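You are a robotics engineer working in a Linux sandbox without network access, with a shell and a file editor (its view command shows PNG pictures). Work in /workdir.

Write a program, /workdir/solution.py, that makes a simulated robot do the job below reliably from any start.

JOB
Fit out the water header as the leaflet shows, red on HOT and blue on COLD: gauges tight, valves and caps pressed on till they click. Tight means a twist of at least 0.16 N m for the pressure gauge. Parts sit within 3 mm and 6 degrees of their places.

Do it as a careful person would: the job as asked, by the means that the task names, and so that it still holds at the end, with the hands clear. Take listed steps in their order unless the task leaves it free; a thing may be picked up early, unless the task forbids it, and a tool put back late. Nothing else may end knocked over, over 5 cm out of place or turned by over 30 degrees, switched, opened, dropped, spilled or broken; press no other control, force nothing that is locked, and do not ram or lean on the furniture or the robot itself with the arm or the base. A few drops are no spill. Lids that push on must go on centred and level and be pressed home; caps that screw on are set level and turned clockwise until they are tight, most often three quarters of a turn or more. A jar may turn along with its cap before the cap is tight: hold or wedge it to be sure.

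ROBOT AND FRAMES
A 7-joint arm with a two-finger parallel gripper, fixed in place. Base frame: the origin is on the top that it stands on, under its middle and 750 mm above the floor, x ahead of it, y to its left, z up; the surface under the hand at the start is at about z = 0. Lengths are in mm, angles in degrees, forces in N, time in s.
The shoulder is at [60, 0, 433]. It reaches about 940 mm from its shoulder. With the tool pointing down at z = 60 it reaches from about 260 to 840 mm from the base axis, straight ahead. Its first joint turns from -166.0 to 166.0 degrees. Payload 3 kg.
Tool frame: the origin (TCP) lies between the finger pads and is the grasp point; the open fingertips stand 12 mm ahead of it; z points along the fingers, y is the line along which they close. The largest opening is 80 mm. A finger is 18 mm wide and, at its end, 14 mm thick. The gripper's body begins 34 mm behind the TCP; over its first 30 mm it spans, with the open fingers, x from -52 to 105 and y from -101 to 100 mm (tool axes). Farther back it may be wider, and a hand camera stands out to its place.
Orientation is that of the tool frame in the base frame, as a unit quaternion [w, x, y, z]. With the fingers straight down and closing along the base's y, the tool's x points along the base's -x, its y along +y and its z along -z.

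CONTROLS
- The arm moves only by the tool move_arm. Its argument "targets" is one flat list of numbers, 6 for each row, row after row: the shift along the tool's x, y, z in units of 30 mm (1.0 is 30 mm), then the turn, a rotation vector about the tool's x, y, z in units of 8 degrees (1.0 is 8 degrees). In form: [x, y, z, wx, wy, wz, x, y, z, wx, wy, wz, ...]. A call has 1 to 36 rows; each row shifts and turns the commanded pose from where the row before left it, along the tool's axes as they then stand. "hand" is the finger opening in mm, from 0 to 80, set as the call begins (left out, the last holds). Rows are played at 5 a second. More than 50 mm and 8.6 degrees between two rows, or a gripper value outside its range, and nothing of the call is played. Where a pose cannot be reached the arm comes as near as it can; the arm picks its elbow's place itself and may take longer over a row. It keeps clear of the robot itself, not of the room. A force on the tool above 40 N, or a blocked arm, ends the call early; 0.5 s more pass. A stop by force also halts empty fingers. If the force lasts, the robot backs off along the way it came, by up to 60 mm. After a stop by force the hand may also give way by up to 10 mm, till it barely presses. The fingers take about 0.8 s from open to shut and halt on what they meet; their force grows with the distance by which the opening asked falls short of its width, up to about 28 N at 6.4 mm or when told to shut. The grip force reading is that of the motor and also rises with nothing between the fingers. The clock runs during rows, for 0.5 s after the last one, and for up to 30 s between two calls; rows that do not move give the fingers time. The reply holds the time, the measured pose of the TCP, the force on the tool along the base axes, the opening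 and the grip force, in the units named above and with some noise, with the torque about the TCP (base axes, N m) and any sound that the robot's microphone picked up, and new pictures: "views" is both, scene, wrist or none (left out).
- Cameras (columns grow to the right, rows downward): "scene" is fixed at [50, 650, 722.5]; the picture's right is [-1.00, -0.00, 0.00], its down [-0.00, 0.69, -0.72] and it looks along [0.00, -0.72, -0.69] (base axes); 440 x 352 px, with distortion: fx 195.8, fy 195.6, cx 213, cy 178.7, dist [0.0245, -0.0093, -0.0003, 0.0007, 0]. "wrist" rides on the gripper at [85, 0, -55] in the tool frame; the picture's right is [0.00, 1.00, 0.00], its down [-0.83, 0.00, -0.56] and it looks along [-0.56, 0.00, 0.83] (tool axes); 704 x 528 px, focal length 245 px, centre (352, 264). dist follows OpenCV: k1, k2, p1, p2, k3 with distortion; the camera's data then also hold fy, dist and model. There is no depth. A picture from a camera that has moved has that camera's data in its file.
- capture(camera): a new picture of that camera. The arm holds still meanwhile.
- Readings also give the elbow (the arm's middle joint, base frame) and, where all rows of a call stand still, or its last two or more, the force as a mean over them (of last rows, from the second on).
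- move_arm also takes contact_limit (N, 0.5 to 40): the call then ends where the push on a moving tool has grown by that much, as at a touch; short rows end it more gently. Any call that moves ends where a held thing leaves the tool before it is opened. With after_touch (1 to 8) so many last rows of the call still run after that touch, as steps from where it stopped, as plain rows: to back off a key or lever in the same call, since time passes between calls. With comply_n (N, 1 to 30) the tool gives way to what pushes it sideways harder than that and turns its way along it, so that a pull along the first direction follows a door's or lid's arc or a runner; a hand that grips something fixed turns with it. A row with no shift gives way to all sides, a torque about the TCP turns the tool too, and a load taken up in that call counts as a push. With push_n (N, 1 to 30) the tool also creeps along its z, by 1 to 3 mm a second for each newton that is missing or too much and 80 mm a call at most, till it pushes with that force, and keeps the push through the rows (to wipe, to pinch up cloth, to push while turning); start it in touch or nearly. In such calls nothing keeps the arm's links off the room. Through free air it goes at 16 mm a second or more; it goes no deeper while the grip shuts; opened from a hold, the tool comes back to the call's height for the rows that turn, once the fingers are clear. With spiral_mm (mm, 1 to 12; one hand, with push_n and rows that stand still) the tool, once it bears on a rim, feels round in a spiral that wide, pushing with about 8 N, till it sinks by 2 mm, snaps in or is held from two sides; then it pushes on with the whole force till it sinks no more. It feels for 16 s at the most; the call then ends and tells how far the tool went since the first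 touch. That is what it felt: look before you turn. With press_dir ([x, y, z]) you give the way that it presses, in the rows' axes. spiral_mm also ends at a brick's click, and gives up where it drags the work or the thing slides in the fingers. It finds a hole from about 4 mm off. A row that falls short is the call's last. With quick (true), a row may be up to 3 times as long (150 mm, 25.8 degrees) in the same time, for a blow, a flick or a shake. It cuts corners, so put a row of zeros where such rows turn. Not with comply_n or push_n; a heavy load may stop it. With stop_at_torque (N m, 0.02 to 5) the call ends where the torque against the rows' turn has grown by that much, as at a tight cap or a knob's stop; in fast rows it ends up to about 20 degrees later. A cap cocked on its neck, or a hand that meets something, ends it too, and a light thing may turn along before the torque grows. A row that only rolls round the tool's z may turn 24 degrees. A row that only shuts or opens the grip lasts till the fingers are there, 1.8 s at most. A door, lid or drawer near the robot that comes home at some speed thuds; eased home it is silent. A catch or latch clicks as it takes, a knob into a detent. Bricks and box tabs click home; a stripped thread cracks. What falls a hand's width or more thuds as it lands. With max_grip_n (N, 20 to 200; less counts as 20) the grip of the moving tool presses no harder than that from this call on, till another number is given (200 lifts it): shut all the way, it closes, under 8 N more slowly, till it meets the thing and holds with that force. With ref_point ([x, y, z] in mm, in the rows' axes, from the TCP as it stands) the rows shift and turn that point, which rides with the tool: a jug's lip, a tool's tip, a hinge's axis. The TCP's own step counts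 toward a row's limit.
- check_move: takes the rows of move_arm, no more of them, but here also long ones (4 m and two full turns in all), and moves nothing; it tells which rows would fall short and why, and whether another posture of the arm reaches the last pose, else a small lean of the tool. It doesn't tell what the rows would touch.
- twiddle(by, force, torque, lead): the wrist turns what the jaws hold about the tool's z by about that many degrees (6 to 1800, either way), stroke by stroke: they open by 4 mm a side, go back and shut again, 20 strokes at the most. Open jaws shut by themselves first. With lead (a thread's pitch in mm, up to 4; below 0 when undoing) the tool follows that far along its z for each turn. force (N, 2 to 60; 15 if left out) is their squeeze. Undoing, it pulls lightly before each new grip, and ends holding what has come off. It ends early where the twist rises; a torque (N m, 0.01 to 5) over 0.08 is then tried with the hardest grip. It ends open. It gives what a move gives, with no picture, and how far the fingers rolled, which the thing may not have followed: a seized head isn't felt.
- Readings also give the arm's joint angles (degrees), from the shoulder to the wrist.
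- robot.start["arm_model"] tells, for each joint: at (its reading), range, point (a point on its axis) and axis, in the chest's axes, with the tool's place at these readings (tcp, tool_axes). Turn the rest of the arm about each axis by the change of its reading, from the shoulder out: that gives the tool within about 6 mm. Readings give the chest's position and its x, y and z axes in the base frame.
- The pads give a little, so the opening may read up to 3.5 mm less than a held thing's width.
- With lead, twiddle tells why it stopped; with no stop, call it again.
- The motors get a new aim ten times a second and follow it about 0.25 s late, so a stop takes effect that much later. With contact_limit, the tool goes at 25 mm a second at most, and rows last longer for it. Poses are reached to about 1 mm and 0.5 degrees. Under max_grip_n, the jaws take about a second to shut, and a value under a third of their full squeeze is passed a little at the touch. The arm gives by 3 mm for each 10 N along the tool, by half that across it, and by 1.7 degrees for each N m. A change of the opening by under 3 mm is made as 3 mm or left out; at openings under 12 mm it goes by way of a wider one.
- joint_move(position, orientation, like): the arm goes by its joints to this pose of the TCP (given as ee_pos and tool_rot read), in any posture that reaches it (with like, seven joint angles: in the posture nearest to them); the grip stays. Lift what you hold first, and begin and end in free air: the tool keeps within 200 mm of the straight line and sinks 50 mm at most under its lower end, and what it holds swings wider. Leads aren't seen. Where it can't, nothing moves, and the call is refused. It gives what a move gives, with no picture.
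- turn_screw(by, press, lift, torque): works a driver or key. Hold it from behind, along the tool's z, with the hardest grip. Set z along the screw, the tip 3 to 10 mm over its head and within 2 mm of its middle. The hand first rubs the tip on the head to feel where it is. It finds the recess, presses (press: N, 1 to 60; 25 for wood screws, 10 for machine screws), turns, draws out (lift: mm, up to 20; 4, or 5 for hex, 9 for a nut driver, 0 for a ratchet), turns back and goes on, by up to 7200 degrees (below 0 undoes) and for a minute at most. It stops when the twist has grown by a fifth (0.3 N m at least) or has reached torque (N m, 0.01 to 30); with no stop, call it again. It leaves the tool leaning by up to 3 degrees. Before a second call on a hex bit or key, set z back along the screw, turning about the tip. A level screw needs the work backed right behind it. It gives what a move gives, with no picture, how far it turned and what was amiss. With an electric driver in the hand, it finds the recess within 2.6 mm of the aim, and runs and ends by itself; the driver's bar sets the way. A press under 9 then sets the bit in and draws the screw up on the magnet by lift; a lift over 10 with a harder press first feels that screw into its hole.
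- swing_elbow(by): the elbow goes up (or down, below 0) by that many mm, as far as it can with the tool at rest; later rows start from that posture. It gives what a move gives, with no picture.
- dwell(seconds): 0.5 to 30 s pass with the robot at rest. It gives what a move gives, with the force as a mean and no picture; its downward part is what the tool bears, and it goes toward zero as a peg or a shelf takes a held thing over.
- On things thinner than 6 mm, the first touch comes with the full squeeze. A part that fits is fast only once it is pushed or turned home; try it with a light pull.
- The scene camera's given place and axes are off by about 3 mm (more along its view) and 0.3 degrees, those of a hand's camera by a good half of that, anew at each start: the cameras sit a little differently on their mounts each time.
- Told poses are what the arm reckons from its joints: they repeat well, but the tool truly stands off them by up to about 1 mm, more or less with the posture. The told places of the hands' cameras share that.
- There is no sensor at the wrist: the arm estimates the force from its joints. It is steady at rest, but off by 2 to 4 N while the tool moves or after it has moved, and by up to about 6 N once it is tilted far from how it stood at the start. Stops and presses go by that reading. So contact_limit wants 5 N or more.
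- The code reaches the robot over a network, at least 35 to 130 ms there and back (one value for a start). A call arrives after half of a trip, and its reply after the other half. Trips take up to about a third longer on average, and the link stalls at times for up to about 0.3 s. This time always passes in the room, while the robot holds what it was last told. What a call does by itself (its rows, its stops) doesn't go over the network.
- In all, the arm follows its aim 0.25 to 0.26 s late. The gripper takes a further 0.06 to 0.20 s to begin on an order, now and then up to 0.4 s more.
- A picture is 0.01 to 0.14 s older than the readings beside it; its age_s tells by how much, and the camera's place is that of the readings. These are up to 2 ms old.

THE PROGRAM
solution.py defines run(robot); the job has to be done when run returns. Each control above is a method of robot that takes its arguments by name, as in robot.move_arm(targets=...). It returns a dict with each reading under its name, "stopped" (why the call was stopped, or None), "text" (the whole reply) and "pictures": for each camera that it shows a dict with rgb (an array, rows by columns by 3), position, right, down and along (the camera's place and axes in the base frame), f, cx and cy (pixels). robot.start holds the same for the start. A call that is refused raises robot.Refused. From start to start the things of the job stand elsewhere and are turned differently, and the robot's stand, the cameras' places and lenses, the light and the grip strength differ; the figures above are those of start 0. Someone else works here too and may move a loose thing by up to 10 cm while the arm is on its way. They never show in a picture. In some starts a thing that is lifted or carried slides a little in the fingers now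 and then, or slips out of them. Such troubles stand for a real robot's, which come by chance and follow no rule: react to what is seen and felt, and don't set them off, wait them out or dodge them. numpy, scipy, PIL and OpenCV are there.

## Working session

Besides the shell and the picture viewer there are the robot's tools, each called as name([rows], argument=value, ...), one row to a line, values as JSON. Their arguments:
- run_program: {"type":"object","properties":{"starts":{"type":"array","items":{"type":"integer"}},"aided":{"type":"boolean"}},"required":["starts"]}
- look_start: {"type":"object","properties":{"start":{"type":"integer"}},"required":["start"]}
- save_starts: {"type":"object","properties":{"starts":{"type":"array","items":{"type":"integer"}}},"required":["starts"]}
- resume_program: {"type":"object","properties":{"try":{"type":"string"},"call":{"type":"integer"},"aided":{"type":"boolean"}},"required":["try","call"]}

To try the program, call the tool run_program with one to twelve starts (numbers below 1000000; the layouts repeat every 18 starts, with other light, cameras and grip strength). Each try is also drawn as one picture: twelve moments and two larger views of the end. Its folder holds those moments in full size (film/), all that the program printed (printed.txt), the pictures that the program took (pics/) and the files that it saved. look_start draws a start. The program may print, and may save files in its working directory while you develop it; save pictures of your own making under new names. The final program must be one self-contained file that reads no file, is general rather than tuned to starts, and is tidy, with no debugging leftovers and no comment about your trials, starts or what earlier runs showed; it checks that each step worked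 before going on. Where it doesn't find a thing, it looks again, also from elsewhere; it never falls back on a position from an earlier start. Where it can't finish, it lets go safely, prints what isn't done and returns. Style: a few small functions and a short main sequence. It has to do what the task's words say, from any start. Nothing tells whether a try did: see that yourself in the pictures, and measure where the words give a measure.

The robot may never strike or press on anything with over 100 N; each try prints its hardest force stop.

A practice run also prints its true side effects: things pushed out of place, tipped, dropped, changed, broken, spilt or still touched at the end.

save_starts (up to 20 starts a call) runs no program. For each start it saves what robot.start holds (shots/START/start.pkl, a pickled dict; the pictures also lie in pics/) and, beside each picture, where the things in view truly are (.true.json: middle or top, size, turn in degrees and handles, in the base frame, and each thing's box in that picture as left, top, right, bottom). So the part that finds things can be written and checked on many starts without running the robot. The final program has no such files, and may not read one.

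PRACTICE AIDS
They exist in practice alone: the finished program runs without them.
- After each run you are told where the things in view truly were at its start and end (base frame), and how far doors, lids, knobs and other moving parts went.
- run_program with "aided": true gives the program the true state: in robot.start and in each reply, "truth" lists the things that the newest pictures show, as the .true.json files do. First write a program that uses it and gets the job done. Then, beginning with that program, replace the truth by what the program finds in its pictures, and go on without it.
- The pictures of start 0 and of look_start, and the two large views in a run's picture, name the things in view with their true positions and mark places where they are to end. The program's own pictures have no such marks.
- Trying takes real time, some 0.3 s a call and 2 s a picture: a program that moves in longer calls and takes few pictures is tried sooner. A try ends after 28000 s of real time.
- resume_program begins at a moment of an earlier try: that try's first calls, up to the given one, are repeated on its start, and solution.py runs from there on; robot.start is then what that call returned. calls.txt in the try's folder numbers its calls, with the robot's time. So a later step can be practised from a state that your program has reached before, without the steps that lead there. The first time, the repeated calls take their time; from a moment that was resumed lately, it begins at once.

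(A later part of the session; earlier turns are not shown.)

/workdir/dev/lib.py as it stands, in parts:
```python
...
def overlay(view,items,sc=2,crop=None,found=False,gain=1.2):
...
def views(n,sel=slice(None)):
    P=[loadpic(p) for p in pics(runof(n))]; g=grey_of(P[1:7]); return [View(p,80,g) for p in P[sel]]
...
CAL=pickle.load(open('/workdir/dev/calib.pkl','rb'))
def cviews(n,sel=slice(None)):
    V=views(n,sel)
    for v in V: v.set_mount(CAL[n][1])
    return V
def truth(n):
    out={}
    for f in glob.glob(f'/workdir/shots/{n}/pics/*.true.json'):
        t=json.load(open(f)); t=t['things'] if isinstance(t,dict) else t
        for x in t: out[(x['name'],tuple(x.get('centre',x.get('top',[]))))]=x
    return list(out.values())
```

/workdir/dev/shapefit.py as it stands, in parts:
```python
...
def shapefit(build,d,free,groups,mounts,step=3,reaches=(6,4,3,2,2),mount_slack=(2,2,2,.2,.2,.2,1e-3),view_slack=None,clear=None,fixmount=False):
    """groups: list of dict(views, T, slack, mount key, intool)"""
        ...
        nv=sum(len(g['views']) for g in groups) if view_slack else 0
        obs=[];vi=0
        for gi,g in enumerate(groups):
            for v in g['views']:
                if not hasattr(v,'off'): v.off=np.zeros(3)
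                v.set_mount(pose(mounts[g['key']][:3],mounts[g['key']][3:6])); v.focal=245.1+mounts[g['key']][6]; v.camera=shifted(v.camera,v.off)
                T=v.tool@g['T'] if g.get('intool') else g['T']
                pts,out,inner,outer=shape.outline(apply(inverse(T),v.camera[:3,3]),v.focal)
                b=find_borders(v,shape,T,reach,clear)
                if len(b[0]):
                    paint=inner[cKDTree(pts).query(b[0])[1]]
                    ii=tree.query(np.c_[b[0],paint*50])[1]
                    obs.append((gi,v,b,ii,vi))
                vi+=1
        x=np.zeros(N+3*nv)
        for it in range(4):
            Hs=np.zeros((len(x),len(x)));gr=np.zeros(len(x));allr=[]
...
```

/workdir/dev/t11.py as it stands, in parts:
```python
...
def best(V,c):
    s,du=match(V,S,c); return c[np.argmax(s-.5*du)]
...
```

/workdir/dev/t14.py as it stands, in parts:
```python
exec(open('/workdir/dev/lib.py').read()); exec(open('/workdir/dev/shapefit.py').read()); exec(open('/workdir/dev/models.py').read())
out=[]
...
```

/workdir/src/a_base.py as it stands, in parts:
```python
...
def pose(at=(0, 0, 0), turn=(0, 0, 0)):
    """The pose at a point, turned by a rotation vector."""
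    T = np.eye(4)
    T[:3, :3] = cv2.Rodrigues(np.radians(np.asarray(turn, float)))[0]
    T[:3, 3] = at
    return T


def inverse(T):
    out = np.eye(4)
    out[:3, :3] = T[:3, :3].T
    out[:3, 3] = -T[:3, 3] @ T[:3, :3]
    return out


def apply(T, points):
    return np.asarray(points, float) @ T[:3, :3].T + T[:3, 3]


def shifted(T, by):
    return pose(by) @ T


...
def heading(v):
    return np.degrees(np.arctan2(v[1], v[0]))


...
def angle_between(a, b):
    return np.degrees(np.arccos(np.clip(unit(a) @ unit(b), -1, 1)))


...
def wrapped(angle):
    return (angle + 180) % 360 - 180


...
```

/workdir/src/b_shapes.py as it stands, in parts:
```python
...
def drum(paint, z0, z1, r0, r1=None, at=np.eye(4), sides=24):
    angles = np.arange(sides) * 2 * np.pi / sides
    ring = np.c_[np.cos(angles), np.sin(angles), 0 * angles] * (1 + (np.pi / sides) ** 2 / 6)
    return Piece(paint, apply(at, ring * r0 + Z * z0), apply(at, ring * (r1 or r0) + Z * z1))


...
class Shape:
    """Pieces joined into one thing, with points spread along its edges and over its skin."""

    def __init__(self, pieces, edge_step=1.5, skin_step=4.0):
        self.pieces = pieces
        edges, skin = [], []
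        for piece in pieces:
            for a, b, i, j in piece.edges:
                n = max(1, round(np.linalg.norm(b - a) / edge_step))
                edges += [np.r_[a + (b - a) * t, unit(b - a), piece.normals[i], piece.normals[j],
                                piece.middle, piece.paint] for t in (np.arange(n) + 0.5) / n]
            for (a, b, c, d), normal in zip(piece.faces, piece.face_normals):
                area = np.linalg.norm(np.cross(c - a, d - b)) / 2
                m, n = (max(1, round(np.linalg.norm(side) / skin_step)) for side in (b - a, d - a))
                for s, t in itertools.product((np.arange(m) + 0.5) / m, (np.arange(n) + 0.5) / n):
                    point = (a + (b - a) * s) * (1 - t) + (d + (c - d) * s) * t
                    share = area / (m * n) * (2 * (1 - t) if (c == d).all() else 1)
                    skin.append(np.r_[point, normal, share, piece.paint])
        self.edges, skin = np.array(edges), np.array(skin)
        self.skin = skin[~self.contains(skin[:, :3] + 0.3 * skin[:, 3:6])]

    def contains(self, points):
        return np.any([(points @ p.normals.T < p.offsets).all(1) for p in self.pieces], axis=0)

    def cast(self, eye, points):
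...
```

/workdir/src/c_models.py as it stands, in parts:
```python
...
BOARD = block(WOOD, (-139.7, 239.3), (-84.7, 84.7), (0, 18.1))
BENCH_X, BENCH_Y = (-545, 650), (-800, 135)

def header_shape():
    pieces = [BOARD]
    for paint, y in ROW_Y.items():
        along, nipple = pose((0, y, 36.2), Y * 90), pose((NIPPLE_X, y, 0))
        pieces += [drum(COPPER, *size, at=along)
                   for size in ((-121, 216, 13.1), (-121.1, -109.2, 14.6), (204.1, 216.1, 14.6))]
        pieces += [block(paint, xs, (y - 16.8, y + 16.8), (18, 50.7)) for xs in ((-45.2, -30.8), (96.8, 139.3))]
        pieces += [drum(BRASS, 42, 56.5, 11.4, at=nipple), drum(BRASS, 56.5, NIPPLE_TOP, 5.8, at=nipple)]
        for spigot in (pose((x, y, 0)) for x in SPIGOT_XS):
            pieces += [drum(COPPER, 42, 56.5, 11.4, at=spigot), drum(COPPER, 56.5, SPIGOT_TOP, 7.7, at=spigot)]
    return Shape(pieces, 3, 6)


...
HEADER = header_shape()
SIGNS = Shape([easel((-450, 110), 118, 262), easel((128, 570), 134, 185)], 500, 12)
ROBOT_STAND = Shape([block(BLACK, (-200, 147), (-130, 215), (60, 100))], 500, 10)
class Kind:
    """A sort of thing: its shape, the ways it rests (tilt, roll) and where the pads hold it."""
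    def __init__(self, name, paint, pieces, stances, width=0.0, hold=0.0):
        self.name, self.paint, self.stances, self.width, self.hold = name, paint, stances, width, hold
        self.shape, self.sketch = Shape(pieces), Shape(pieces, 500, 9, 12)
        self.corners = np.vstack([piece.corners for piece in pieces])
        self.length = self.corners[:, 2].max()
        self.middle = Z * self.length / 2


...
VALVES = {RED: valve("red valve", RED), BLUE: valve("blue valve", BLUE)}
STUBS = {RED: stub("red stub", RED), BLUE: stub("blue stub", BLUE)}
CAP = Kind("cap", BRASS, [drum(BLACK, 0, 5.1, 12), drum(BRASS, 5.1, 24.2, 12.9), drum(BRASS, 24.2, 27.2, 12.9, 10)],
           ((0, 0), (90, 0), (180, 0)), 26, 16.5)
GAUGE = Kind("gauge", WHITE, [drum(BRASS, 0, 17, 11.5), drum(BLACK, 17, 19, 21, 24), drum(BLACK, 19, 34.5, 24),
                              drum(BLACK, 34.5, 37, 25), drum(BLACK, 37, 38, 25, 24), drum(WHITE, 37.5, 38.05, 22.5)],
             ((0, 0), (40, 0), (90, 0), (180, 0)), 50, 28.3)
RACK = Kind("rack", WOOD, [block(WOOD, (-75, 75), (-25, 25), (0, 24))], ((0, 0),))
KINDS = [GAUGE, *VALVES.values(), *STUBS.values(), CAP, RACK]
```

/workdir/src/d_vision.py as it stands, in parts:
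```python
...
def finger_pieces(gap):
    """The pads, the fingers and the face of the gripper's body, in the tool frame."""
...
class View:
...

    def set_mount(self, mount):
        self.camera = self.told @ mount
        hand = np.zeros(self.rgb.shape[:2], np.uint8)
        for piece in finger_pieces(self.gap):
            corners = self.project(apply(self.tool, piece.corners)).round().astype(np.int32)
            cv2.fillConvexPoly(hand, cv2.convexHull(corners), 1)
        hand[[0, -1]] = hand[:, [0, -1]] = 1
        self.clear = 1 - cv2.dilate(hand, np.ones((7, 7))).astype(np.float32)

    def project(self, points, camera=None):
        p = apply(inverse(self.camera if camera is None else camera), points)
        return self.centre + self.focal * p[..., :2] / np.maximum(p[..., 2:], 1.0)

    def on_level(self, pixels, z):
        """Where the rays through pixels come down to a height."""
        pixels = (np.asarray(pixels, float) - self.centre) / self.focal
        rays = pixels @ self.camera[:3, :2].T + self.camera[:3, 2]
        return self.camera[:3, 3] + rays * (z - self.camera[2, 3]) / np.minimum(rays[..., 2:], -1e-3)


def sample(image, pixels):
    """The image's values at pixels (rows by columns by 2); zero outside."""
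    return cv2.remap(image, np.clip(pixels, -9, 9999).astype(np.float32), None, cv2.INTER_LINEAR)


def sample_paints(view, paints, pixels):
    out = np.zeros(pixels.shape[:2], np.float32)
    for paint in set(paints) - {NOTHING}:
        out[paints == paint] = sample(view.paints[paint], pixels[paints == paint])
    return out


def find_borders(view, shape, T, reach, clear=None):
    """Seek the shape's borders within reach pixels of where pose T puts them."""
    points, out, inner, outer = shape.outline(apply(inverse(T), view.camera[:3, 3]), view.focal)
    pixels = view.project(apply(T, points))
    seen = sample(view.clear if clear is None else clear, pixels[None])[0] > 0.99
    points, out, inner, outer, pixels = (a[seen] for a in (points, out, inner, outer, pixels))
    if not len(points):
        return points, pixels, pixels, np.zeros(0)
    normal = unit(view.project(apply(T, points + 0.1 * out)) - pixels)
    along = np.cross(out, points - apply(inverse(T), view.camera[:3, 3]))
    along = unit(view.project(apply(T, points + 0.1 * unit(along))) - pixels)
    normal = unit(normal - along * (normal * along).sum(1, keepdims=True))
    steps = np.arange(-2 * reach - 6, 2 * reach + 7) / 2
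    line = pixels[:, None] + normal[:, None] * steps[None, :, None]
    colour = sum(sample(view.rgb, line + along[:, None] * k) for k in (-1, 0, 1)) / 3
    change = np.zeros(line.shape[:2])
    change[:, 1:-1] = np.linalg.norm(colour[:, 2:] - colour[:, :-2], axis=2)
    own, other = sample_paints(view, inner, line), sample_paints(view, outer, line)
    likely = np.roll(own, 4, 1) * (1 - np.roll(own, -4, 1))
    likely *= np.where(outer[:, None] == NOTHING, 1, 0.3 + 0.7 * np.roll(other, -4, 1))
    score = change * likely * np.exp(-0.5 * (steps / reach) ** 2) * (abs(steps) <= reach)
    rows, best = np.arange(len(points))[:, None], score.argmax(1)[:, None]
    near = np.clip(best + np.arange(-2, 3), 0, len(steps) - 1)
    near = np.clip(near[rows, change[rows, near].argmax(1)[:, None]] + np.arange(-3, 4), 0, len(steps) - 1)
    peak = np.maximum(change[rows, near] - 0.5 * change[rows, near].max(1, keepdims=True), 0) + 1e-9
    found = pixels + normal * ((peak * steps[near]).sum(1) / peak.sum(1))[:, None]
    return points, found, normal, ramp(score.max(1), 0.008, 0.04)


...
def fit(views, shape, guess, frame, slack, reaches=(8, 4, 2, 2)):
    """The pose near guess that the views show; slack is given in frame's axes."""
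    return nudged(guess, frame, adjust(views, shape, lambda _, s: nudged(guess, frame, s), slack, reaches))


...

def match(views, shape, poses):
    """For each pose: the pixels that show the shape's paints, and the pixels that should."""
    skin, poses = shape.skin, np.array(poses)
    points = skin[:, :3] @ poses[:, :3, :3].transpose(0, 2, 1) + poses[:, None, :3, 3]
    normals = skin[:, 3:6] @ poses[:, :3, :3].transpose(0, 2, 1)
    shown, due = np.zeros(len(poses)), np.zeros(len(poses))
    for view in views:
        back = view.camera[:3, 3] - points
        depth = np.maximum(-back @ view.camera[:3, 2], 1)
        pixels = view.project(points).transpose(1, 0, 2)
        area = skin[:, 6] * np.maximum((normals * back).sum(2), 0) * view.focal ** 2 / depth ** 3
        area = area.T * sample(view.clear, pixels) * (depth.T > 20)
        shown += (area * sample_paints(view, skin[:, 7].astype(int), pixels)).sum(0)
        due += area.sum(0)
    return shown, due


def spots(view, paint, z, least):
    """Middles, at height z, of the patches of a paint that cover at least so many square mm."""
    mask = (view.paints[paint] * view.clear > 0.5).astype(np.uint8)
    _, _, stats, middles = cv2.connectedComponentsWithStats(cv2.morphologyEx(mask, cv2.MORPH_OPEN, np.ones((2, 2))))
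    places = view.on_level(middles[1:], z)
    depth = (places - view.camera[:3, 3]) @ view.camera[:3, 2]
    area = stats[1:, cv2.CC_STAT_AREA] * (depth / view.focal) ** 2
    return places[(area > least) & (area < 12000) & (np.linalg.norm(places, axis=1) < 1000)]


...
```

```bash
cd /workdir; python3 - <<'E'
s=open('src/c_models.py').read()
s=s.replace("self.shape, self.sketch = Shape(pieces), Shape(pieces, 500, 9, 12)","self.shape = Shape(pieces)")
a=s.index('GAUGE = '); b=s.index('RACK = ')
s=s[:a]+'''GAUGE = Kind("gauge", WHITE, [drum(BRASS, 0, 17.3, 12), drum(BLACK, 17.3, 19.3, 21.5, 24.5), drum(BLACK, 19.3, 37.8, 24.55),
                              drum(BLACK, 37.8, 38.7, 24.55, 22.8), drum(WHITE, 38.3, 38.8, 22.1)],
             ((0, 0), (40, 0), (90, 0), (180, 0)), 50, 28.3)
'''+s[b:]
s=s.replace("return Shape(pieces, 3, 6)","return Shape(pieces, 3, 6, 600)")
s=s.replace("KINDS = [GAUGE, *VALVES.values(), *STUBS.values(), CAP, RACK]","KIT = {GAUGE: 2, VALVES[RED]: 3, VALVES[BLUE]: 3, STUBS[RED]: 3, STUBS[BLUE]: 3, CAP: 6, RACK: 2}")
open('src/c_models.py','w').write(s)
s=open('src/b_shapes.py').read()
s=s.replace("skin_step=4.0):","skin_step=4.0, dots=110):")
s=s.replace("""0.3 * skin[:, 3:6])]
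""","""0.3 * skin[:, 3:6])]
        area = np.cumsum(self.skin[:, 6])
        self.dots = self.skin[np.searchsorted(area, (np.arange(dots) + 0.5) / dots * area[-1])]
        self.dots[:, 6] = area[-1] / dots
""")
open('src/b_shapes.py','w').write(s)

s=open('src/d_vision.py').read()
a=s.index('    def set_mount'); b=s.index('    def project')
s=s[:a]+'''    def set_mount(self, mount):
        """clear is where the hand does not hide the room; open is what no known thing explains."""
        self.camera = self.told @ mount
        hand = np.zeros(self.rgb.shape[:2], np.uint8)
        for piece in finger_pieces(self.gap):
            cv2.fillConvexPoly(hand, self.hull(piece, self.tool), 1, shift=3)
        hand[[0, -1]] = hand[:, [0, -1]] = 1
        self.clear = 1 - cv2.dilate(hand, np.ones((5, 5))).astype(np.float32)
        self.open = self.clear.copy()

    def hull(self, piece, T):
        """The piece's outline in eighths of a pixel."""
        corners = np.clip(self.project(apply(T, piece.corners)), -3000, 3000)
        return cv2.convexHull(np.round(8 * corners).astype(np.int32))[:, 0]

    def window(self, hulls):
        corners = np.vstack(hulls) // 8
        low, high = (np.clip(c, 0, self.rgb.shape[1::-1]) for c in (corners.min(0) - 7, corners.max(0) + 8))
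        return low.astype(np.int32), np.s_[low[1]:high[1], low[0]:high[0]]

    def explain(self, shape, T):
        """Close the pixels that show this thing."""
        for piece in shape.pieces:
            hull = self.hull(piece, T)
            low, window = self.window([hull])
            mask = np.zeros(self.open[window].shape, np.uint8)
            if mask.size:
                cv2.fillConvexPoly(mask, hull - 8 * low, 1, shift=3)
                mask = cv2.dilate(mask, np.ones((5, 5))) & (self.paints[piece.paint][window] > 0.3)
                self.open[window] *= 1 - cv2.dilate(mask, np.ones((3, 3)))

    def cover(self, kind, T):
        """Pixels that show the thing's paints, open pixels that should, all of its pixels, and spill."""
        eye = apply(inverse(T), self.camera[:3, 3])
        pieces = sorted(kind.shape.pieces, key=lambda p: -np.linalg.norm(p.middle - eye))
        hulls = [self.hull(piece, T) for piece in pieces]
        low, window = self.window(hulls)
        free = self.open[window]
        if not free.size or apply(inverse(self.camera) @ T, kind.corners)[:, 2].min() < 10:
            return np.zeros(4)
        label = np.zeros(free.shape, np.uint8)
        for piece, hull in zip(pieces, hulls):
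            cv2.fillConvexPoly(label, hull - 8 * low, piece.paint + 1, shift=3)
        paints, inside = self.paints[(slice(None),) + window], np.minimum(label, 1)
        shown = sum((paints[p] * free)[label == p + 1].sum() for p in {piece.paint for piece in pieces})
        rim = cv2.dilate(inside, np.ones((9, 9))) - cv2.dilate(inside, np.ones((3, 3)))
        due, whole = (free * inside).sum(), cv2.contourArea(cv2.convexHull(np.vstack(hulls))) / 64
        return np.array([shown, due, whole, due * (paints[kind.paint] * free * rim).sum() / (rim.sum() + 1)])

'''+s[b:]
s=s.replace("    def project(self, points, camera=None):\n        p = apply(inverse(self.camera if camera is None else camera), points)","    def project(self, points):\n        p = apply(inverse(self.camera), points)")
s=s.replace("def find_borders(view, shape, T, reach, clear=None):","def find_borders(view, shape, T, reach):").replace("view.clear if clear is None else clear","view.clear")
a=s.index('def match'); b=s.index('def spots')
s=s[:a]+'''def match(views, shape, poses):
    """A quick test of many poses: the open pixels that show the shape's paints, and those that should."""
    dots, poses = shape.dots, np.array(poses)
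    points = (poses[:, :3, :3] @ dots[:, :3].T + poses[:, :3, 3:]).transpose(2, 0, 1)
    normals = (poses[:, :3, :3] @ dots[:, 3:6].T).transpose(2, 0, 1)
    shown, due = np.zeros(len(poses)), np.zeros(len(poses))
    for view in views:
        back = view.camera[:3, 3] - points
        depth = np.maximum(-back @ view.camera[:3, 2], 1)
        pixels = view.project(points)
        area = dots[0, 6] * np.maximum(np.einsum("ijk,ijk->ij", normals, back), 0) * view.focal ** 2 / depth ** 3
        area *= sample(view.open, pixels) * (depth > 20)
        shown += (area * sample_paints(view, dots[:, 7].astype(int), pixels)).sum(0)
        due += area.sum(0)
    return shown, due


'''+s[b:]
open('src/d_vision.py','w').write(s)
s=open('dev/shapefit.py').read().replace("reach,clear)","reach)"); open('dev/shapefit.py','w').write(s)
E
cat > src/e_scene.py <<'E'


# ---------------------------------------------------------------- where the things are

class Thing:
    def __init__(self, kind, T):
        self.kind, self.pose = kind, T

    @property
    def centre(self):
        return apply(self.pose, self.kind.middle)

    @property
    def tilt(self):
        return angle_between(self.pose[:3, 2], Z)

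    @property
    def points(self):
        return apply(self.pose, self.kind.shape.skin[:, :3])


def resting(kind, turned, at):
    """The pose, turned as given, with the middle over a point and the lowest corner at its height."""
    T = shifted(turned, at - apply(turned, kind.middle))
    return shifted(T, Z * (at[2] - apply(T, kind.corners)[:, 2].min()))


def best_views(views, thing, count=3):
    """The views that show most of the thing."""
    sizes = np.array([view.cover(thing.kind, thing.pose)[1] for view in views])
    return [views[i] for i in np.argsort(-sizes)[:count] if sizes[i] > max(30, 0.1 * sizes.max())]


def judge(views, thing):
    """The share of the thing's open pixels that bear it out, their number, and the share in sight."""
    covers = np.array([view.cover(thing.kind, thing.pose) for view in views]).reshape(-1, 4)
    shown, due, _, spill = covers.sum(0)
    return (shown - 0.5 * spill) / (due + 1), due, max(covers[:, 1] / (covers[:, 2] + 30), default=0)


def find_lever(views, kind, T):
    """A valve's pose, rolled about its axis to where its lever shows."""
    def score(rolled):
        return sum(view.cover(kind, rolled)[:2] @ (1, -0.5) for view in views)

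    return max((T @ pose(turn=Z * roll) for roll in range(0, 360, 12)), key=score)


def settle(views, thing, reaches=(6, 3, 2), rise=0.1):
    """Fit a thing's pose to the views; one that stands may be about rise higher or lower."""
    kind, standing = thing.kind, abs(thing.tilt - 90) > 84
    frame = pose(thing.centre, Z * heading(thing.pose[:, 2]))
    loose = len(views) > 1
    slack = (4, 4, rise, rise, rise, 8) if standing else (4, 4, 0.3 + loose, 10, 0.5 + 2 * loose, 6)
    T = thing.pose
    if kind in VALVES.values():
        T = find_lever(views, kind, fit(views, kind.shape, T, frame, slack, reaches[:1]))
    return Thing(kind, fit(views, kind.shape, T, frame, slack, reaches))


class Scene:
    """The header, the parts fitted to it and the loose things on the bench."""

    def __init__(self, header):
        self.header, self.fitted, self.loose, self.held = header, [], [], None
        self.furniture = np.vstack([apply(header, SIGNS.skin[:, :3]), ROBOT_STAND.skin[:, :3]])
        grid = np.dstack(np.meshgrid(np.arange(*BENCH_X, 4.0), np.arange(*BENCH_Y, 4.0), 0))
        self.floor = BOARD.corners[:, 2].max() * (abs(grid - BOARD.middle) < np.ptp(BOARD.corners, axis=0) / 2)[..., :2].all(2)
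        self.grid = apply(header, grid) + Z * self.floor[..., None]
        self.bench = ~ROBOT_STAND.contains((self.grid + 80 * Z).reshape(-1, 3)).reshape(self.floor.shape)

    def obstacles(self, without=None):
        things = [thing.points for thing in self.fitted + self.loose if thing is not without]
        return np.vstack([self.furniture, apply(self.header, HEADER.skin[:, :3])] + things)

    def missing(self, kind):
        return KIT[kind] - sum(thing.kind is kind for thing in self.fitted + self.loose + [self.held] if thing)

    def seeds(self, views, paint, height, size):
        """Points of the bench over which the views show a paint at that height."""
        points, votes, weights = self.grid + Z * height, 0, 1e-3
        for view in views:
            pixels = view.project(points)
            weight = sample(view.open, pixels) * (300 / np.linalg.norm(points - view.camera[:3, 3], axis=2)) ** 4
            votes, weights = votes + weight * sample(view.paints[paint], pixels), weights + weight
        votes = cv2.blur(votes / weights, (size, size)) * self.bench
        order = np.argsort(-votes, axis=None)[:min(600, (votes > 0.4).sum())]
        return self.grid.reshape(-1, 3)[order]

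    def guesses(self, views, kind, tilt, roll):
        """Likely things of one kind in one stance, no two of them at the same place."""
        headings = range(0, 360, 15) if tilt % 180 else range(0, 180, 10) if kind is RACK else (0,)
        turns = [resting(kind, pose(turn=Z * a) @ pose(turn=Y * tilt) @ pose(turn=Z * roll), 0 * Z) for a in headings]
        height = apply(turns[0], kind.middle)[2] if kind not in (GAUGE, RACK) else kind.length
        paint = BLACK if kind is GAUGE and tilt else kind.paint
        seeds = self.seeds(views, paint, height, 9 if kind in (GAUGE, RACK) else 3)
        if kind in STUBS.values() and not tilt:
            seeds = np.vstack([seeds, seeds + 5 * Z])
        poses = np.repeat([turns], len(seeds), axis=0)
        poses[..., :3, 3] += seeds[:, None]
        poses, found = poses.reshape(-1, 4, 4), []
        if len(poses):
            shown, due = match(views, kind.shape, poses)
            centres, score = poses[:, :3] @ np.r_[kind.middle, 1], (shown - 0.4 * due) * (due > 40)
            while score.max() > 0 and len(found) < 2 * KIT[kind] + 1:
                found.append(Thing(kind, poses[score.argmax()]))
                score[np.linalg.norm(centres - found[-1].centre, axis=1) < max(20, kind.width)] = 0
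        return found

    def admit(self, views, things, least):
        """Enter the things that the views bear out, the best first, each pixel for one of them only."""
        def merit(thing):
            share, due, _ = judge(views, thing)
            return (share - 0.3) * due

        for thing in sorted(things, key=merit, reverse=True):
            share, due, in_sight = judge(views, thing)
            clash = any(other.kind.shape.contains(apply(inverse(other.pose), thing.points)).mean() > 0.15
                        for other in self.loose + self.fitted if RACK not in (thing.kind, other.kind))
            if share > least and in_sight > 0.4 and not clash and self.missing(thing.kind) > 0:
                self.loose.append(thing)
                for view in views:
                    view.explain(thing.kind.shape, thing.pose)

    def update(self, views):
        """Forget the things that are no longer where they were, and seek those that are missing."""
        for view in views:
            view.explain(HEADER, self.header)
            for thing in self.fitted + self.loose:
                view.explain(thing.kind.shape, thing.pose)
        found = [settle(best_views(views, thing), thing, (4, 2)) for kind in KIT if self.missing(kind) > 0
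                 for stance in kind.stances for thing in self.guesses(views, kind, *stance)]
        self.admit(views, found, 0.5)
E
cat >> dev/lib.py <<'E'
def compare(scene,n):
    tr=truth(n); used=set(); out=[]
    for t in scene.loose:
        c=t.centre; best=min(tr,key=lambda x:np.linalg.norm(np.array(x['centre'])-c))
        e=np.linalg.norm(np.array(best['centre'])[:2]-c[:2])
        ok=e<(9 if 'valve' in t.kind.name else 3) and all(w in best['name'] for w in t.kind.name.split())
        if ok and 'valve' in t.kind.name: ok=abs(wrapped(heading(t.pose[:,2])-best['yaw']+90))<6 and abs(t.tilt-90)<10
        elif ok: ok=t.tilt<3
        if ok: used.add(id(best))
        else: out.append(f'{t.kind.name} {c.round()} tilt {t.tilt:.0f}'+(f' (near {best["name"]} {e:.1f})' if e<30 else ''))
    return out,[(x['name'],x['centre']) for x in tr if id(x) not in used]
E
cat > dev/t15.py <<'E'
exec(open('/workdir/dev/lib.py').read())
import time
for n in eval(sys.argv[1]):
    V=cviews(n,slice(1,10)); S=Scene(CAL[n][0]); t=time.time(); S.update(V); t=time.time()-t
    V=cviews(n,slice(1,10))
    a,b=compare(S,n); print(n,round(t,1),'missing',{k.name:S.missing(k) for k in KIT if S.missing(k)},'\n   extra',a,'\n   unseen',b)
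    print('   ',' '.join(f'{t.kind.name[-3:]}{judge(best_views(V,t),t)[0]:.2f}' for t in S.loose))
E
export OMP_NUM_THREADS=1; python3 dev/t15.py 'range(0,4)' > /tmp/o1 2>&1 & python3 dev/t15.py 'range(4,8)' > /tmp/o2 2>&1; wait; cat /tmp/o1 /tmp/o2
```

```text
0 20.0 missing {'blue stub': 1} 
   extra ['blue valve [ 343. -132.   14.] tilt 89', 'gauge [236. 416.  20.] tilt 0', 'gauge [ 324. -246.   19.] tilt 0', 'rack [ -88. -245.   12.] tilt 0', 'rack [ -82. -231.   12.] tilt 0', 'blue stub [ 674. -218.   45.] tilt 0 (near blue pipe stub 4.5)', 'cap [ 464. -235.   14.] tilt 0'] 
   unseen [('blue pipe stub', [613.0, -141.0, 45.0]), ('blue pipe stub', [678.0, -217.0, 45.0])]
    lve0.88 lve0.85 lve0.84 uge0.84 uge0.82 lve0.85 cap0.64 cap0.83 cap0.85 ack0.59 ack0.55 lve0.81 cap0.60 tub0.71 lve0.79 tub0.73 cap0.79 tub0.61 tub0.63 tub0.60 cap0.76
1 19.5 missing {'rack': 1} 
   extra ['rack [247. 259.  12.] tilt 0 (near red pipe stub 24.9)', 'blue valve [331. -40.  14.] tilt 90', 'gauge [757. -34.  19.] tilt 0', 'gauge [ 78. 381.  19.] tilt 0', 'cap [ 547. -233.   14.] tilt 0'] 
   unseen []
    ack0.48 lve0.89 lve0.91 uge0.85 lve0.78 cap0.90 lve0.88 lve0.77 cap0.84 uge0.83 cap0.66 lve0.84 tub0.49 tub0.61 tub0.64 cap0.80 tub0.65 tub0.63 cap0.66 cap0.70 tub0.34
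2 16.6 missing {'red stub': 1} 
   extra ['rack [497.  96.  12.] tilt 0 (near blue pipe stub 15.5)', 'gauge [ 485. -124.   19.] tilt 0', 'rack [ -64. -204.   12.] tilt 0', 'cap [607.  92.  14.] tilt 0', 'blue valve [ 546. -197.   14.] tilt 90', 'gauge [-28. 623.  19.] tilt 0'] 
   unseen [('red pipe stub', [131.0, 484.0, 45.0])]
    ack0.49 lve0.87 lve0.84 cap0.88 lve0.80 uge0.84 cap0.87 ack0.63 tub0.65 cap0.86 lve0.82 tub0.62 uge0.78 tub0.76 lve0.75 lve0.81 cap0.34 tub0.74 cap0.78 tub0.76 cap0.78
3 18.8 missing {'blue stub': 1} 
   extra ['gauge [561. 524.  19.] tilt 0', 'rack [ 186. -168.   12.] tilt 0', 'rack [  40. -254.   12.] tilt 0', 'gauge [-261.  285.   19.] tilt 0', 'cap [562. 310.  14.] tilt 0', 'blue valve [787. 247.  14.] tilt 90'] 
   unseen [('blue pipe stub', [568.0, 429.0, 45.0])]
    lve0.87 cap0.88 lve0.79 uge0.75 ack0.52 tub0.75 lve0.85 ack0.49 uge0.74 lve0.81 tub0.61 cap0.77 lve0.81 cap0.78 cap0.74 tub0.58 tub0.60 lve0.74 cap0.75 cap0.73 tub0.57
4 24.7 missing {'blue stub': 1} 
   extra ['rack [410. 195.  12.] tilt 0 (near red pipe stub 26.4)', 'rack [742. -68.  12.] tilt 0 (near blue pipe stub 15.7)', 'gauge [186. 204.  19.] tilt 0', 'blue valve [ 734. -286.   13.] tilt 89', 'gauge [144. -60.  23.] tilt 41', 'cap [ 514. -324.   13.] tilt 0'] 
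   unseen [('blue pipe stub', [833.0, -139.0, 45.0])]
    ack0.40 lve0.87 lve0.90 ack0.53 cap0.78 lve0.76 cap0.83 uge0.78 tub0.63 tub0.64 lve0.77 lve0.80 tub0.60 lve0.67 tub0.53 uge0.71 tub0.60 cap0.72 cap0.72 cap0.66 cap0.63
5 19.4 missing {} 
   extra ['rack [ 659. -116.   12.] tilt 0 (near blue pipe stub 1.2)', 'gauge [268. 123.  19.] tilt 0', 'rack [289. 266.  12.] tilt 0 (near red pipe stub 6.9)', 'gauge [ 707. -259.   19.] tilt 0', 'blue valve [ 396. -318.   14.] tilt 90', 'cap [717. -77.  14.] tilt 0', 'red stub [256. 310.  40.] tilt 0 (near red pipe stub 4.2)', 'cap [-53. 260.  15.] tilt 92 (near test cap 4.0)'] 
   unseen [('red pipe stub', [252.0, 310.0, 45.0]), ('test cap', [-55.0, 263.0, 14.0])]
    ack0.76 uge0.91 ack0.58 lve0.88 cap0.81 cap0.81 lve0.80 uge0.80 tub0.70 lve0.84 lve0.76 lve0.80 tub0.62 cap0.83 cap0.78 cap0.78 tub0.56 lve0.77 tub0.65 tub0.78 tub0.55 cap0.63
6 17.9 missing {} 
   extra ['rack [275. 340.  12.] tilt 0 (near red pipe stub 4.7)', 'rack [672. -65.  12.] tilt 0 (near blue pipe stub 13.7)', 'gauge [ 450. -247.   19.] tilt 0', 'blue valve [ 693. -226.   14.] tilt 89', 'gauge [100. 429.  19.] tilt 0', 'cap [693.  45.  14.] tilt 0'] 
   unseen []
    lve0.88 ack0.47 lve0.88 ack0.62 cap0.87 lve0.90 lve0.77 uge0.86 cap0.86 cap0.87 lve0.83 lve0.79 uge0.80 tub0.63 tub0.66 cap0.81 tub0.43 cap0.74 cap0.71 tub0.68 tub0.60 tub0.40
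7 19.0 missing {'red stub': 1, 'blue stub': 2} 
   extra ['rack [-310. -294.   12.] tilt 0', 'gauge [283.  59.  19.] tilt 0', 'gauge [ 187. -687.   19.] tilt 0', 'rack [-361. -520.   12.] tilt 0', 'blue valve [ 250. -561.   15.] tilt 87', 'cap [ 424. -692.   14.] tilt 0'] 
   unseen [('red pipe stub', [435.0, 0.0, 45.0]), ('blue pipe stub', [388.0, -577.0, 45.0]), ('blue pipe stub', [377.0, -626.0, 45.0])]
    lve0.90 lve0.88 lve0.85 lve0.83 cap0.89 ack0.70 uge0.78 lve0.85 cap0.83 tub0.66 tub0.65 cap0.82 uge0.82 cap0.78 ack0.51 cap0.81 lve0.83 tub0.71 cap0.67
```

```bash
cd /workdir; python3 - <<'E'
s=open('src/e_scene.py').read()
a=s.index('    def update')
s=s[:a]+'''    def update(self, views):
        """Forget the things that are no longer where they were, and seek those that are missing."""
        for view in views:
            view.explain(HEADER, self.header)
            view.explain(ROBOT_STAND, np.eye(4))
            for thing in self.fitted + self.loose:
                view.explain(thing.kind.shape, thing.pose)
        self.loose = [thing for thing in self.loose if not gone(views, thing)]
        for least, usual in ((0.7, True), (0.6, False)):
            for kind in KIT:
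                if self.missing(kind) > 0:
                    stances = kind.stances[:1 + (kind in VALVES.values())] if usual else kind.stances
                    guesses = [thing for stance in stances for thing in self.guesses(views, kind, *stance)]
                    self.admit(views, [settle(best_views(views, thing), thing) for thing in guesses], least)
'''
s=s.replace('''def find_lever''','''def gone(views, thing):
    """Whether the views, with all known things explained, show something else in the thing's place."""
    _, due, in_sight = judge(views, thing)
    return in_sight > 0.6 and due > 100


def find_lever''')
s=s.replace("while score.max() > 0 and len(found) < 2 * KIT[kind] + 1:","while score.max() > 0 and len(found) < 2 * self.missing(kind) + 1:")
s=s.replace("(shown - 0.4 * due) * (due > 40)","(shown - 0.45 * due) * (due > 40)")
open('src/e_scene.py','w').write(s)
s=open('src/c_models.py').read()
s=s.replace("KIT = {GAUGE: 2, VALVES[RED]: 3, VALVES[BLUE]: 3, STUBS[RED]: 3, STUBS[BLUE]: 3, CAP: 6, RACK: 2}","KIT = {VALVES[RED]: 3, VALVES[BLUE]: 3, CAP: 6, GAUGE: 2, RACK: 2, STUBS[RED]: 3, STUBS[BLUE]: 3}")
open('src/c_models.py','w').write(s)
E
cat > dev/t16.py <<'E'
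exec(open('/workdir/dev/lib.py').read())
V=cviews(8,slice(1,8)); H=CAL[8][0]
for i,p in ((0,(196,233)),(0,(210,10)),(1,(13,55)),(0,(555,325)),(3,(700,170)),(3,(530,275))): print(apply(inverse(H),V[i].on_level(p,0)))
E
python3 dev/t16.py
```

```text
[ 647.93 -545.95    0.  ]
[ 295.9  -547.64    0.  ]
[ 647.04 -547.97   -0.  ]
[650.17 247.26   0.  ]
[-623.82 -472.03    0.  ]
[-543.15 -151.84    0.  ]
```

```bash
cd /workdir; sed -i 's/BENCH_X, BENCH_Y = (-545, 650), (-800, 135)/BENCH_X, BENCH_Y = (-545, 645), (-545, 150)/' src/c_models.py
python3 - <<'E'
s=open('/workdir/dev/lib.py').read()
s=s.replace("        if ok: used.add(id(best))\n        else:","        if ok: used.add(id(best))\n        elif e>30 and (t.tilt<1 and t.kind in (GAUGE,CAP) or t.kind is VALVES[BLUE] and abs(t.tilt-90)<5): pass\n        elif t.kind is RACK and e<3: pass\n        else:")
open('/workdir/dev/lib.py','w').write(s)
E
export OMP_NUM_THREADS=1; python3 dev/t15.py 'range(0,9)' > /tmp/o1 2>&1 & python3 dev/t15.py 'range(9,18)' > /tmp/o2 2>&1; wait; cat /tmp/o1 /tmp/o2
```

```text
0 11.7 missing {} 
   extra ['blue stub [ 674. -218.   45.] tilt 0 (near blue pipe stub 3.7)'] 
   unseen [('blue pipe stub', [678.0, -217.0, 45.0])]
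    lve0.88 lve0.85 lve0.81 lve0.84 lve0.84 lve0.78 cap0.83 cap0.85 cap0.59 cap0.78 cap0.77 uge0.84 uge0.82 ack0.73 tub0.61 tub0.63 tub0.60 cap0.64 ack0.79 tub0.71 tub0.64 tub0.73
1 12.5 missing {} 
   extra [] 
   unseen []
    lve0.89 lve0.78 lve0.77 lve0.91 lve0.88 lve0.84 cap0.90 cap0.84 cap0.66 cap0.80 cap0.70 uge0.85 uge0.83 ack0.70 tub0.50 tub0.62 tub0.30 cap0.66 ack0.78 tub0.65 tub0.65 tub0.64
2 11.2 missing {} 
   extra ['blue stub [535.  57.  40.] tilt 0 (near blue pipe stub 10.9)', 'red stub [143. 491.  40.] tilt 0 (near red pipe stub 14.1)'] 
   unseen [('red pipe stub', [131.0, 484.0, 45.0]), ('blue pipe stub', [543.0, 50.0, 45.0])]
    lve0.87 lve0.79 lve0.76 lve0.84 lve0.82 lve0.80 cap0.89 cap0.87 cap0.85 cap0.34 cap0.79 cap0.77 uge0.84 uge0.78 ack0.70 tub0.76 tub0.65 tub0.59 tub0.69 ack0.56 tub0.63 tub0.36
3 10.5 missing {} 
   extra [] 
   unseen []
    lve0.87 lve0.79 lve0.81 lve0.85 lve0.80 lve0.74 cap0.88 cap0.77 cap0.78 cap0.74 cap0.75 cap0.73 uge0.75 uge0.73 ack0.78 tub0.58 tub0.57 tub0.58 tub0.76 ack0.61 tub0.62 tub0.64
4 16.6 missing {'blue stub': 1} 
   extra ['rack [379. 231.  12.] tilt 0 (near red pipe stub 20.8)', 'rack [743. -68.  12.] tilt 0 (near blue pipe stub 15.1)', 'red stub [361. 270.   7.] tilt 93 (near red pipe stub 18.1)'] 
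   unseen [('red pipe stub', [359.0, 252.0, 45.0]), ('blue pipe stub', [833.0, -139.0, 45.0])]
    lve0.87 lve0.76 lve0.80 lve0.90 lve0.77 cap0.79 cap0.83 cap0.72 cap0.73 uge0.78 uge0.75 lve0.67 cap0.66 cap0.63 ack0.50 ack0.52 tub0.63 tub0.60 tub0.56 tub0.65 tub0.60
5 13.8 missing {} 
   extra ['blue stub [625. -75.  45.] tilt 0 (near blue pipe stub 3.3)'] 
   unseen [('blue pipe stub', [628.0, -76.0, 45.0])]
    lve0.88 lve0.84 lve0.80 lve0.76 lve0.80 cap0.81 cap0.81 cap0.84 cap0.77 cap0.79 cap0.53 uge0.89 uge0.80 ack0.77 tub0.70 tub0.53 tub0.78 lve0.77 ack0.68 tub0.63 tub0.48 tub0.62
6 13.9 missing {} 
   extra [] 
   unseen []
    lve0.88 lve0.77 lve0.83 lve0.88 lve0.89 lve0.79 cap0.87 cap0.86 cap0.87 cap0.82 cap0.74 cap0.71 uge0.86 uge0.81 ack0.76 tub0.67 tub0.41 tub0.60 ack0.63 tub0.64 tub0.65 tub0.68
7 14.5 missing {'rack': 1, 'red stub': 2, 'blue stub': 1} 
   extra ['rack [ 400. -517.   12.] tilt 0 (near blue pipe stub 11.9)'] 
   unseen [('red pipe stub', [435.0, 0.0, 45.0]), ('red pipe stub', [435.0, 50.0, 45.0]), ('blue pipe stub', [388.0, -577.0, 45.0])]
    lve0.85 lve0.84 lve0.85 lve0.90 lve0.88 lve0.83 cap0.89 cap0.84 cap0.83 cap0.79 cap0.81 uge0.78 uge0.83 tub0.71 cap0.66 ack0.38 tub0.65 tub0.66
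8 8.6 missing {} 
   extra [] 
   unseen []
    lve0.72 lve0.75 lve0.74 lve0.81 lve0.84 lve0.83 cap0.84 cap0.84 cap0.90 cap0.86 cap0.85 cap0.76 uge0.68 uge0.81 ack0.78 ack0.74 tub0.56 tub0.65 tub0.29 tub0.74 tub0.44 tub0.64
9 20.1 missing {'blue valve': 1} 
   extra ['rack [427.  -6.  12.] tilt 0 (near red pipe stub 3.6)', 'red stub [435.  26.  45.] tilt 0 (near red pipe stub 15.2)', 'blue stub [ 405. -532.   10.] tilt 93 (near blue pipe stub 9.0)'] 
   unseen [('red pipe stub', [432.0, 41.0, 45.0]), ('blue pipe stub', [388.0, -576.0, 45.0]), ('blue valve', [326.0, -734.0, 11.0])]
    lve0.86 lve0.63 lve0.90 lve0.73 cap0.85 cap0.79 uge0.82 uge0.83 lve0.65 cap0.69 cap0.71 cap0.65 cap0.65 ack0.61 ack0.47 tub0.62 tub0.66 tub0.66 tub0.70 tub0.50 tub0.49
10 12.2 missing {} 
   extra ['blue stub [ 362. -186.   45.] tilt 0 (near blue pipe stub 3.4)'] 
   unseen [('blue pipe stub', [360.0, -189.0, 45.0])]
    lve0.78 lve0.81 lve0.73 lve0.82 lve0.83 lve0.86 cap0.84 cap0.85 cap0.84 cap0.76 cap0.77 cap0.67 uge0.86 uge0.80 ack0.65 tub0.68 tub0.43 tub0.64 ack0.77 tub0.49 tub0.69 tub0.65
11 11.5 missing {'rack': 1, 'blue stub': 1} 
   extra [] 
   unseen [('blue pipe stub', [750.0, -52.0, 45.0])]
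    lve0.90 lve0.80 lve0.80 lve0.90 lve0.81 lve0.82 cap0.85 cap0.88 cap0.79 cap0.79 cap0.75 uge0.84 uge0.85 ack0.74 tub0.61 tub0.61 tub0.62 cap0.71 tub0.68 tub0.79
12 10.3 missing {'rack': 1, 'red stub': 1} 
   extra [] 
   unseen [('red pipe stub', [435.0, 150.0, 45.0])]
    lve0.87 lve0.86 lve0.74 lve0.86 lve0.84 lve0.70 cap0.89 cap0.86 cap0.76 cap0.75 cap0.73 uge0.86 uge0.83 tub0.81 tub0.82 cap0.70 ack0.76 tub0.65 tub0.71 tub0.60
13 13.7 missing {'cap': 1, 'red stub': 1, 'blue stub': 1} 
   extra ['rack [396. 215.  12.] tilt 0 (near red pipe stub 8.7)', 'red stub [363. 262.   9.] tilt 90 (near red pipe stub 9.0)'] 
   unseen [('red pipe stub', [355.0, 257.0, 45.0]), ('red pipe stub', [321.0, 293.0, 45.0]), ('blue pipe stub', [806.0, -209.0, 45.0])]
    lve0.77 lve0.84 lve0.85 lve0.84 lve0.84 cap0.89 cap0.88 cap0.77 cap0.79 cap0.78 uge0.82 uge0.84 tub0.84 lve0.68 ack0.74 ack0.49 tub0.64 tub0.52 tub0.66
14 14.5 missing {} 
   extra ['rack [324. 309.  12.] tilt 0 (near red pipe stub 11.5)'] 
   unseen []
    lve0.88 lve0.74 lve0.77 lve0.90 lve0.79 lve0.77 cap0.89 cap0.85 cap0.75 cap0.74 cap0.73 cap0.71 uge0.84 uge0.87 ack0.67 tub0.68 tub0.70 tub0.64 ack0.60 tub0.64 tub0.53 tub0.66
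15 16.5 missing {} 
   extra ['rack [ 440. -454.   12.] tilt 0 (near blue pipe stub 20.9)', 'rack [428.  34.  12.] tilt 0 (near red pipe stub 7.4)'] 
   unseen []
    lve0.91 lve0.89 lve0.71 lve0.93 lve0.92 lve0.72 cap0.87 cap0.77 cap0.75 cap0.78 cap0.73 cap0.73 uge0.81 uge0.84 tub0.70 ack0.55 ack0.48 tub0.65 tub0.51 tub0.71 tub0.64 tub0.68
16 13.0 missing {'cap': 1} 
   extra [] 
   unseen [('test cap', [79.0, 447.0, 14.0])]
    lve0.82 lve0.83 lve0.78 lve0.69 lve0.73 lve0.78 cap0.85 cap0.86 cap0.88 cap0.77 uge0.83 uge0.82 ack0.68 tub0.73 tub0.58 tub0.65 cap0.69 ack0.65 tub0.61 tub0.65 tub0.61
17 11.6 missing {'blue stub': 1} 
   extra ['blue stub [ 463. -592.   40.] tilt 0 (near blue pipe stub 13.9)'] 
   unseen [('blue pipe stub', [463.0, -578.0, 45.0]), ('blue pipe stub', [480.0, -626.0, 45.0])]
    lve0.89 lve0.81 lve0.85 lve0.81 lve0.79 lve0.78 cap0.86 cap0.86 cap0.82 cap0.52 cap0.74 cap0.74 uge0.85 uge0.78 ack0.69 tub0.63 tub0.41 tub0.68 tub0.73 ack0.52 tub0.49
```

```bash
cd /workdir; cat > dev/t17.py <<'E'
exec(open('/workdir/dev/lib.py').read())
ims=[]
for n,p,a in ((7,(435,0),-90),(4,(359,252),-49),(9,(397,-527),-101)):
    V=cviews(n,slice(1,10)); t=Thing(RACK,pose((*p,0),Z*a)); B=best_views(V,t); print([V.index(b) for b in B],judge(B,t))
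    for v in B:
        c=v.project(t.centre); x=int(np.clip(c[0]-80,0,544));y=int(np.clip(c[1]-80,0,368))
        ims.append(overlay(v,[(RACK.shape,t.pose)]+[(STUBS[RED].shape,t.pose@pose((k,0,5))) for k in(-50,0,50)],2,(x,y,x+160,y+160)))
        m=np.dstack([v.paints[BLUE],v.paints[WOOD],v.paints[RED]])[y:y+160,x:x+160]; ims.append(cv2.resize((m*255).astype(np.uint8),None,fx=2,fy=2))
grid(ims,6)
E
python3 dev/t17.py
```

```text
[6, 1, 3] (np.float64(0.6448813044729962), np.float64(14548.0), np.float64(1.0296337602690706))
[6, 2, 4] (np.float64(0.5315462627545856), np.float64(16238.0), np.float64(1.0325038047221065))
[6, 2, 7] (np.float64(0.5739219933605901), np.float64(13838.0), np.float64(1.0273895636483887))
```

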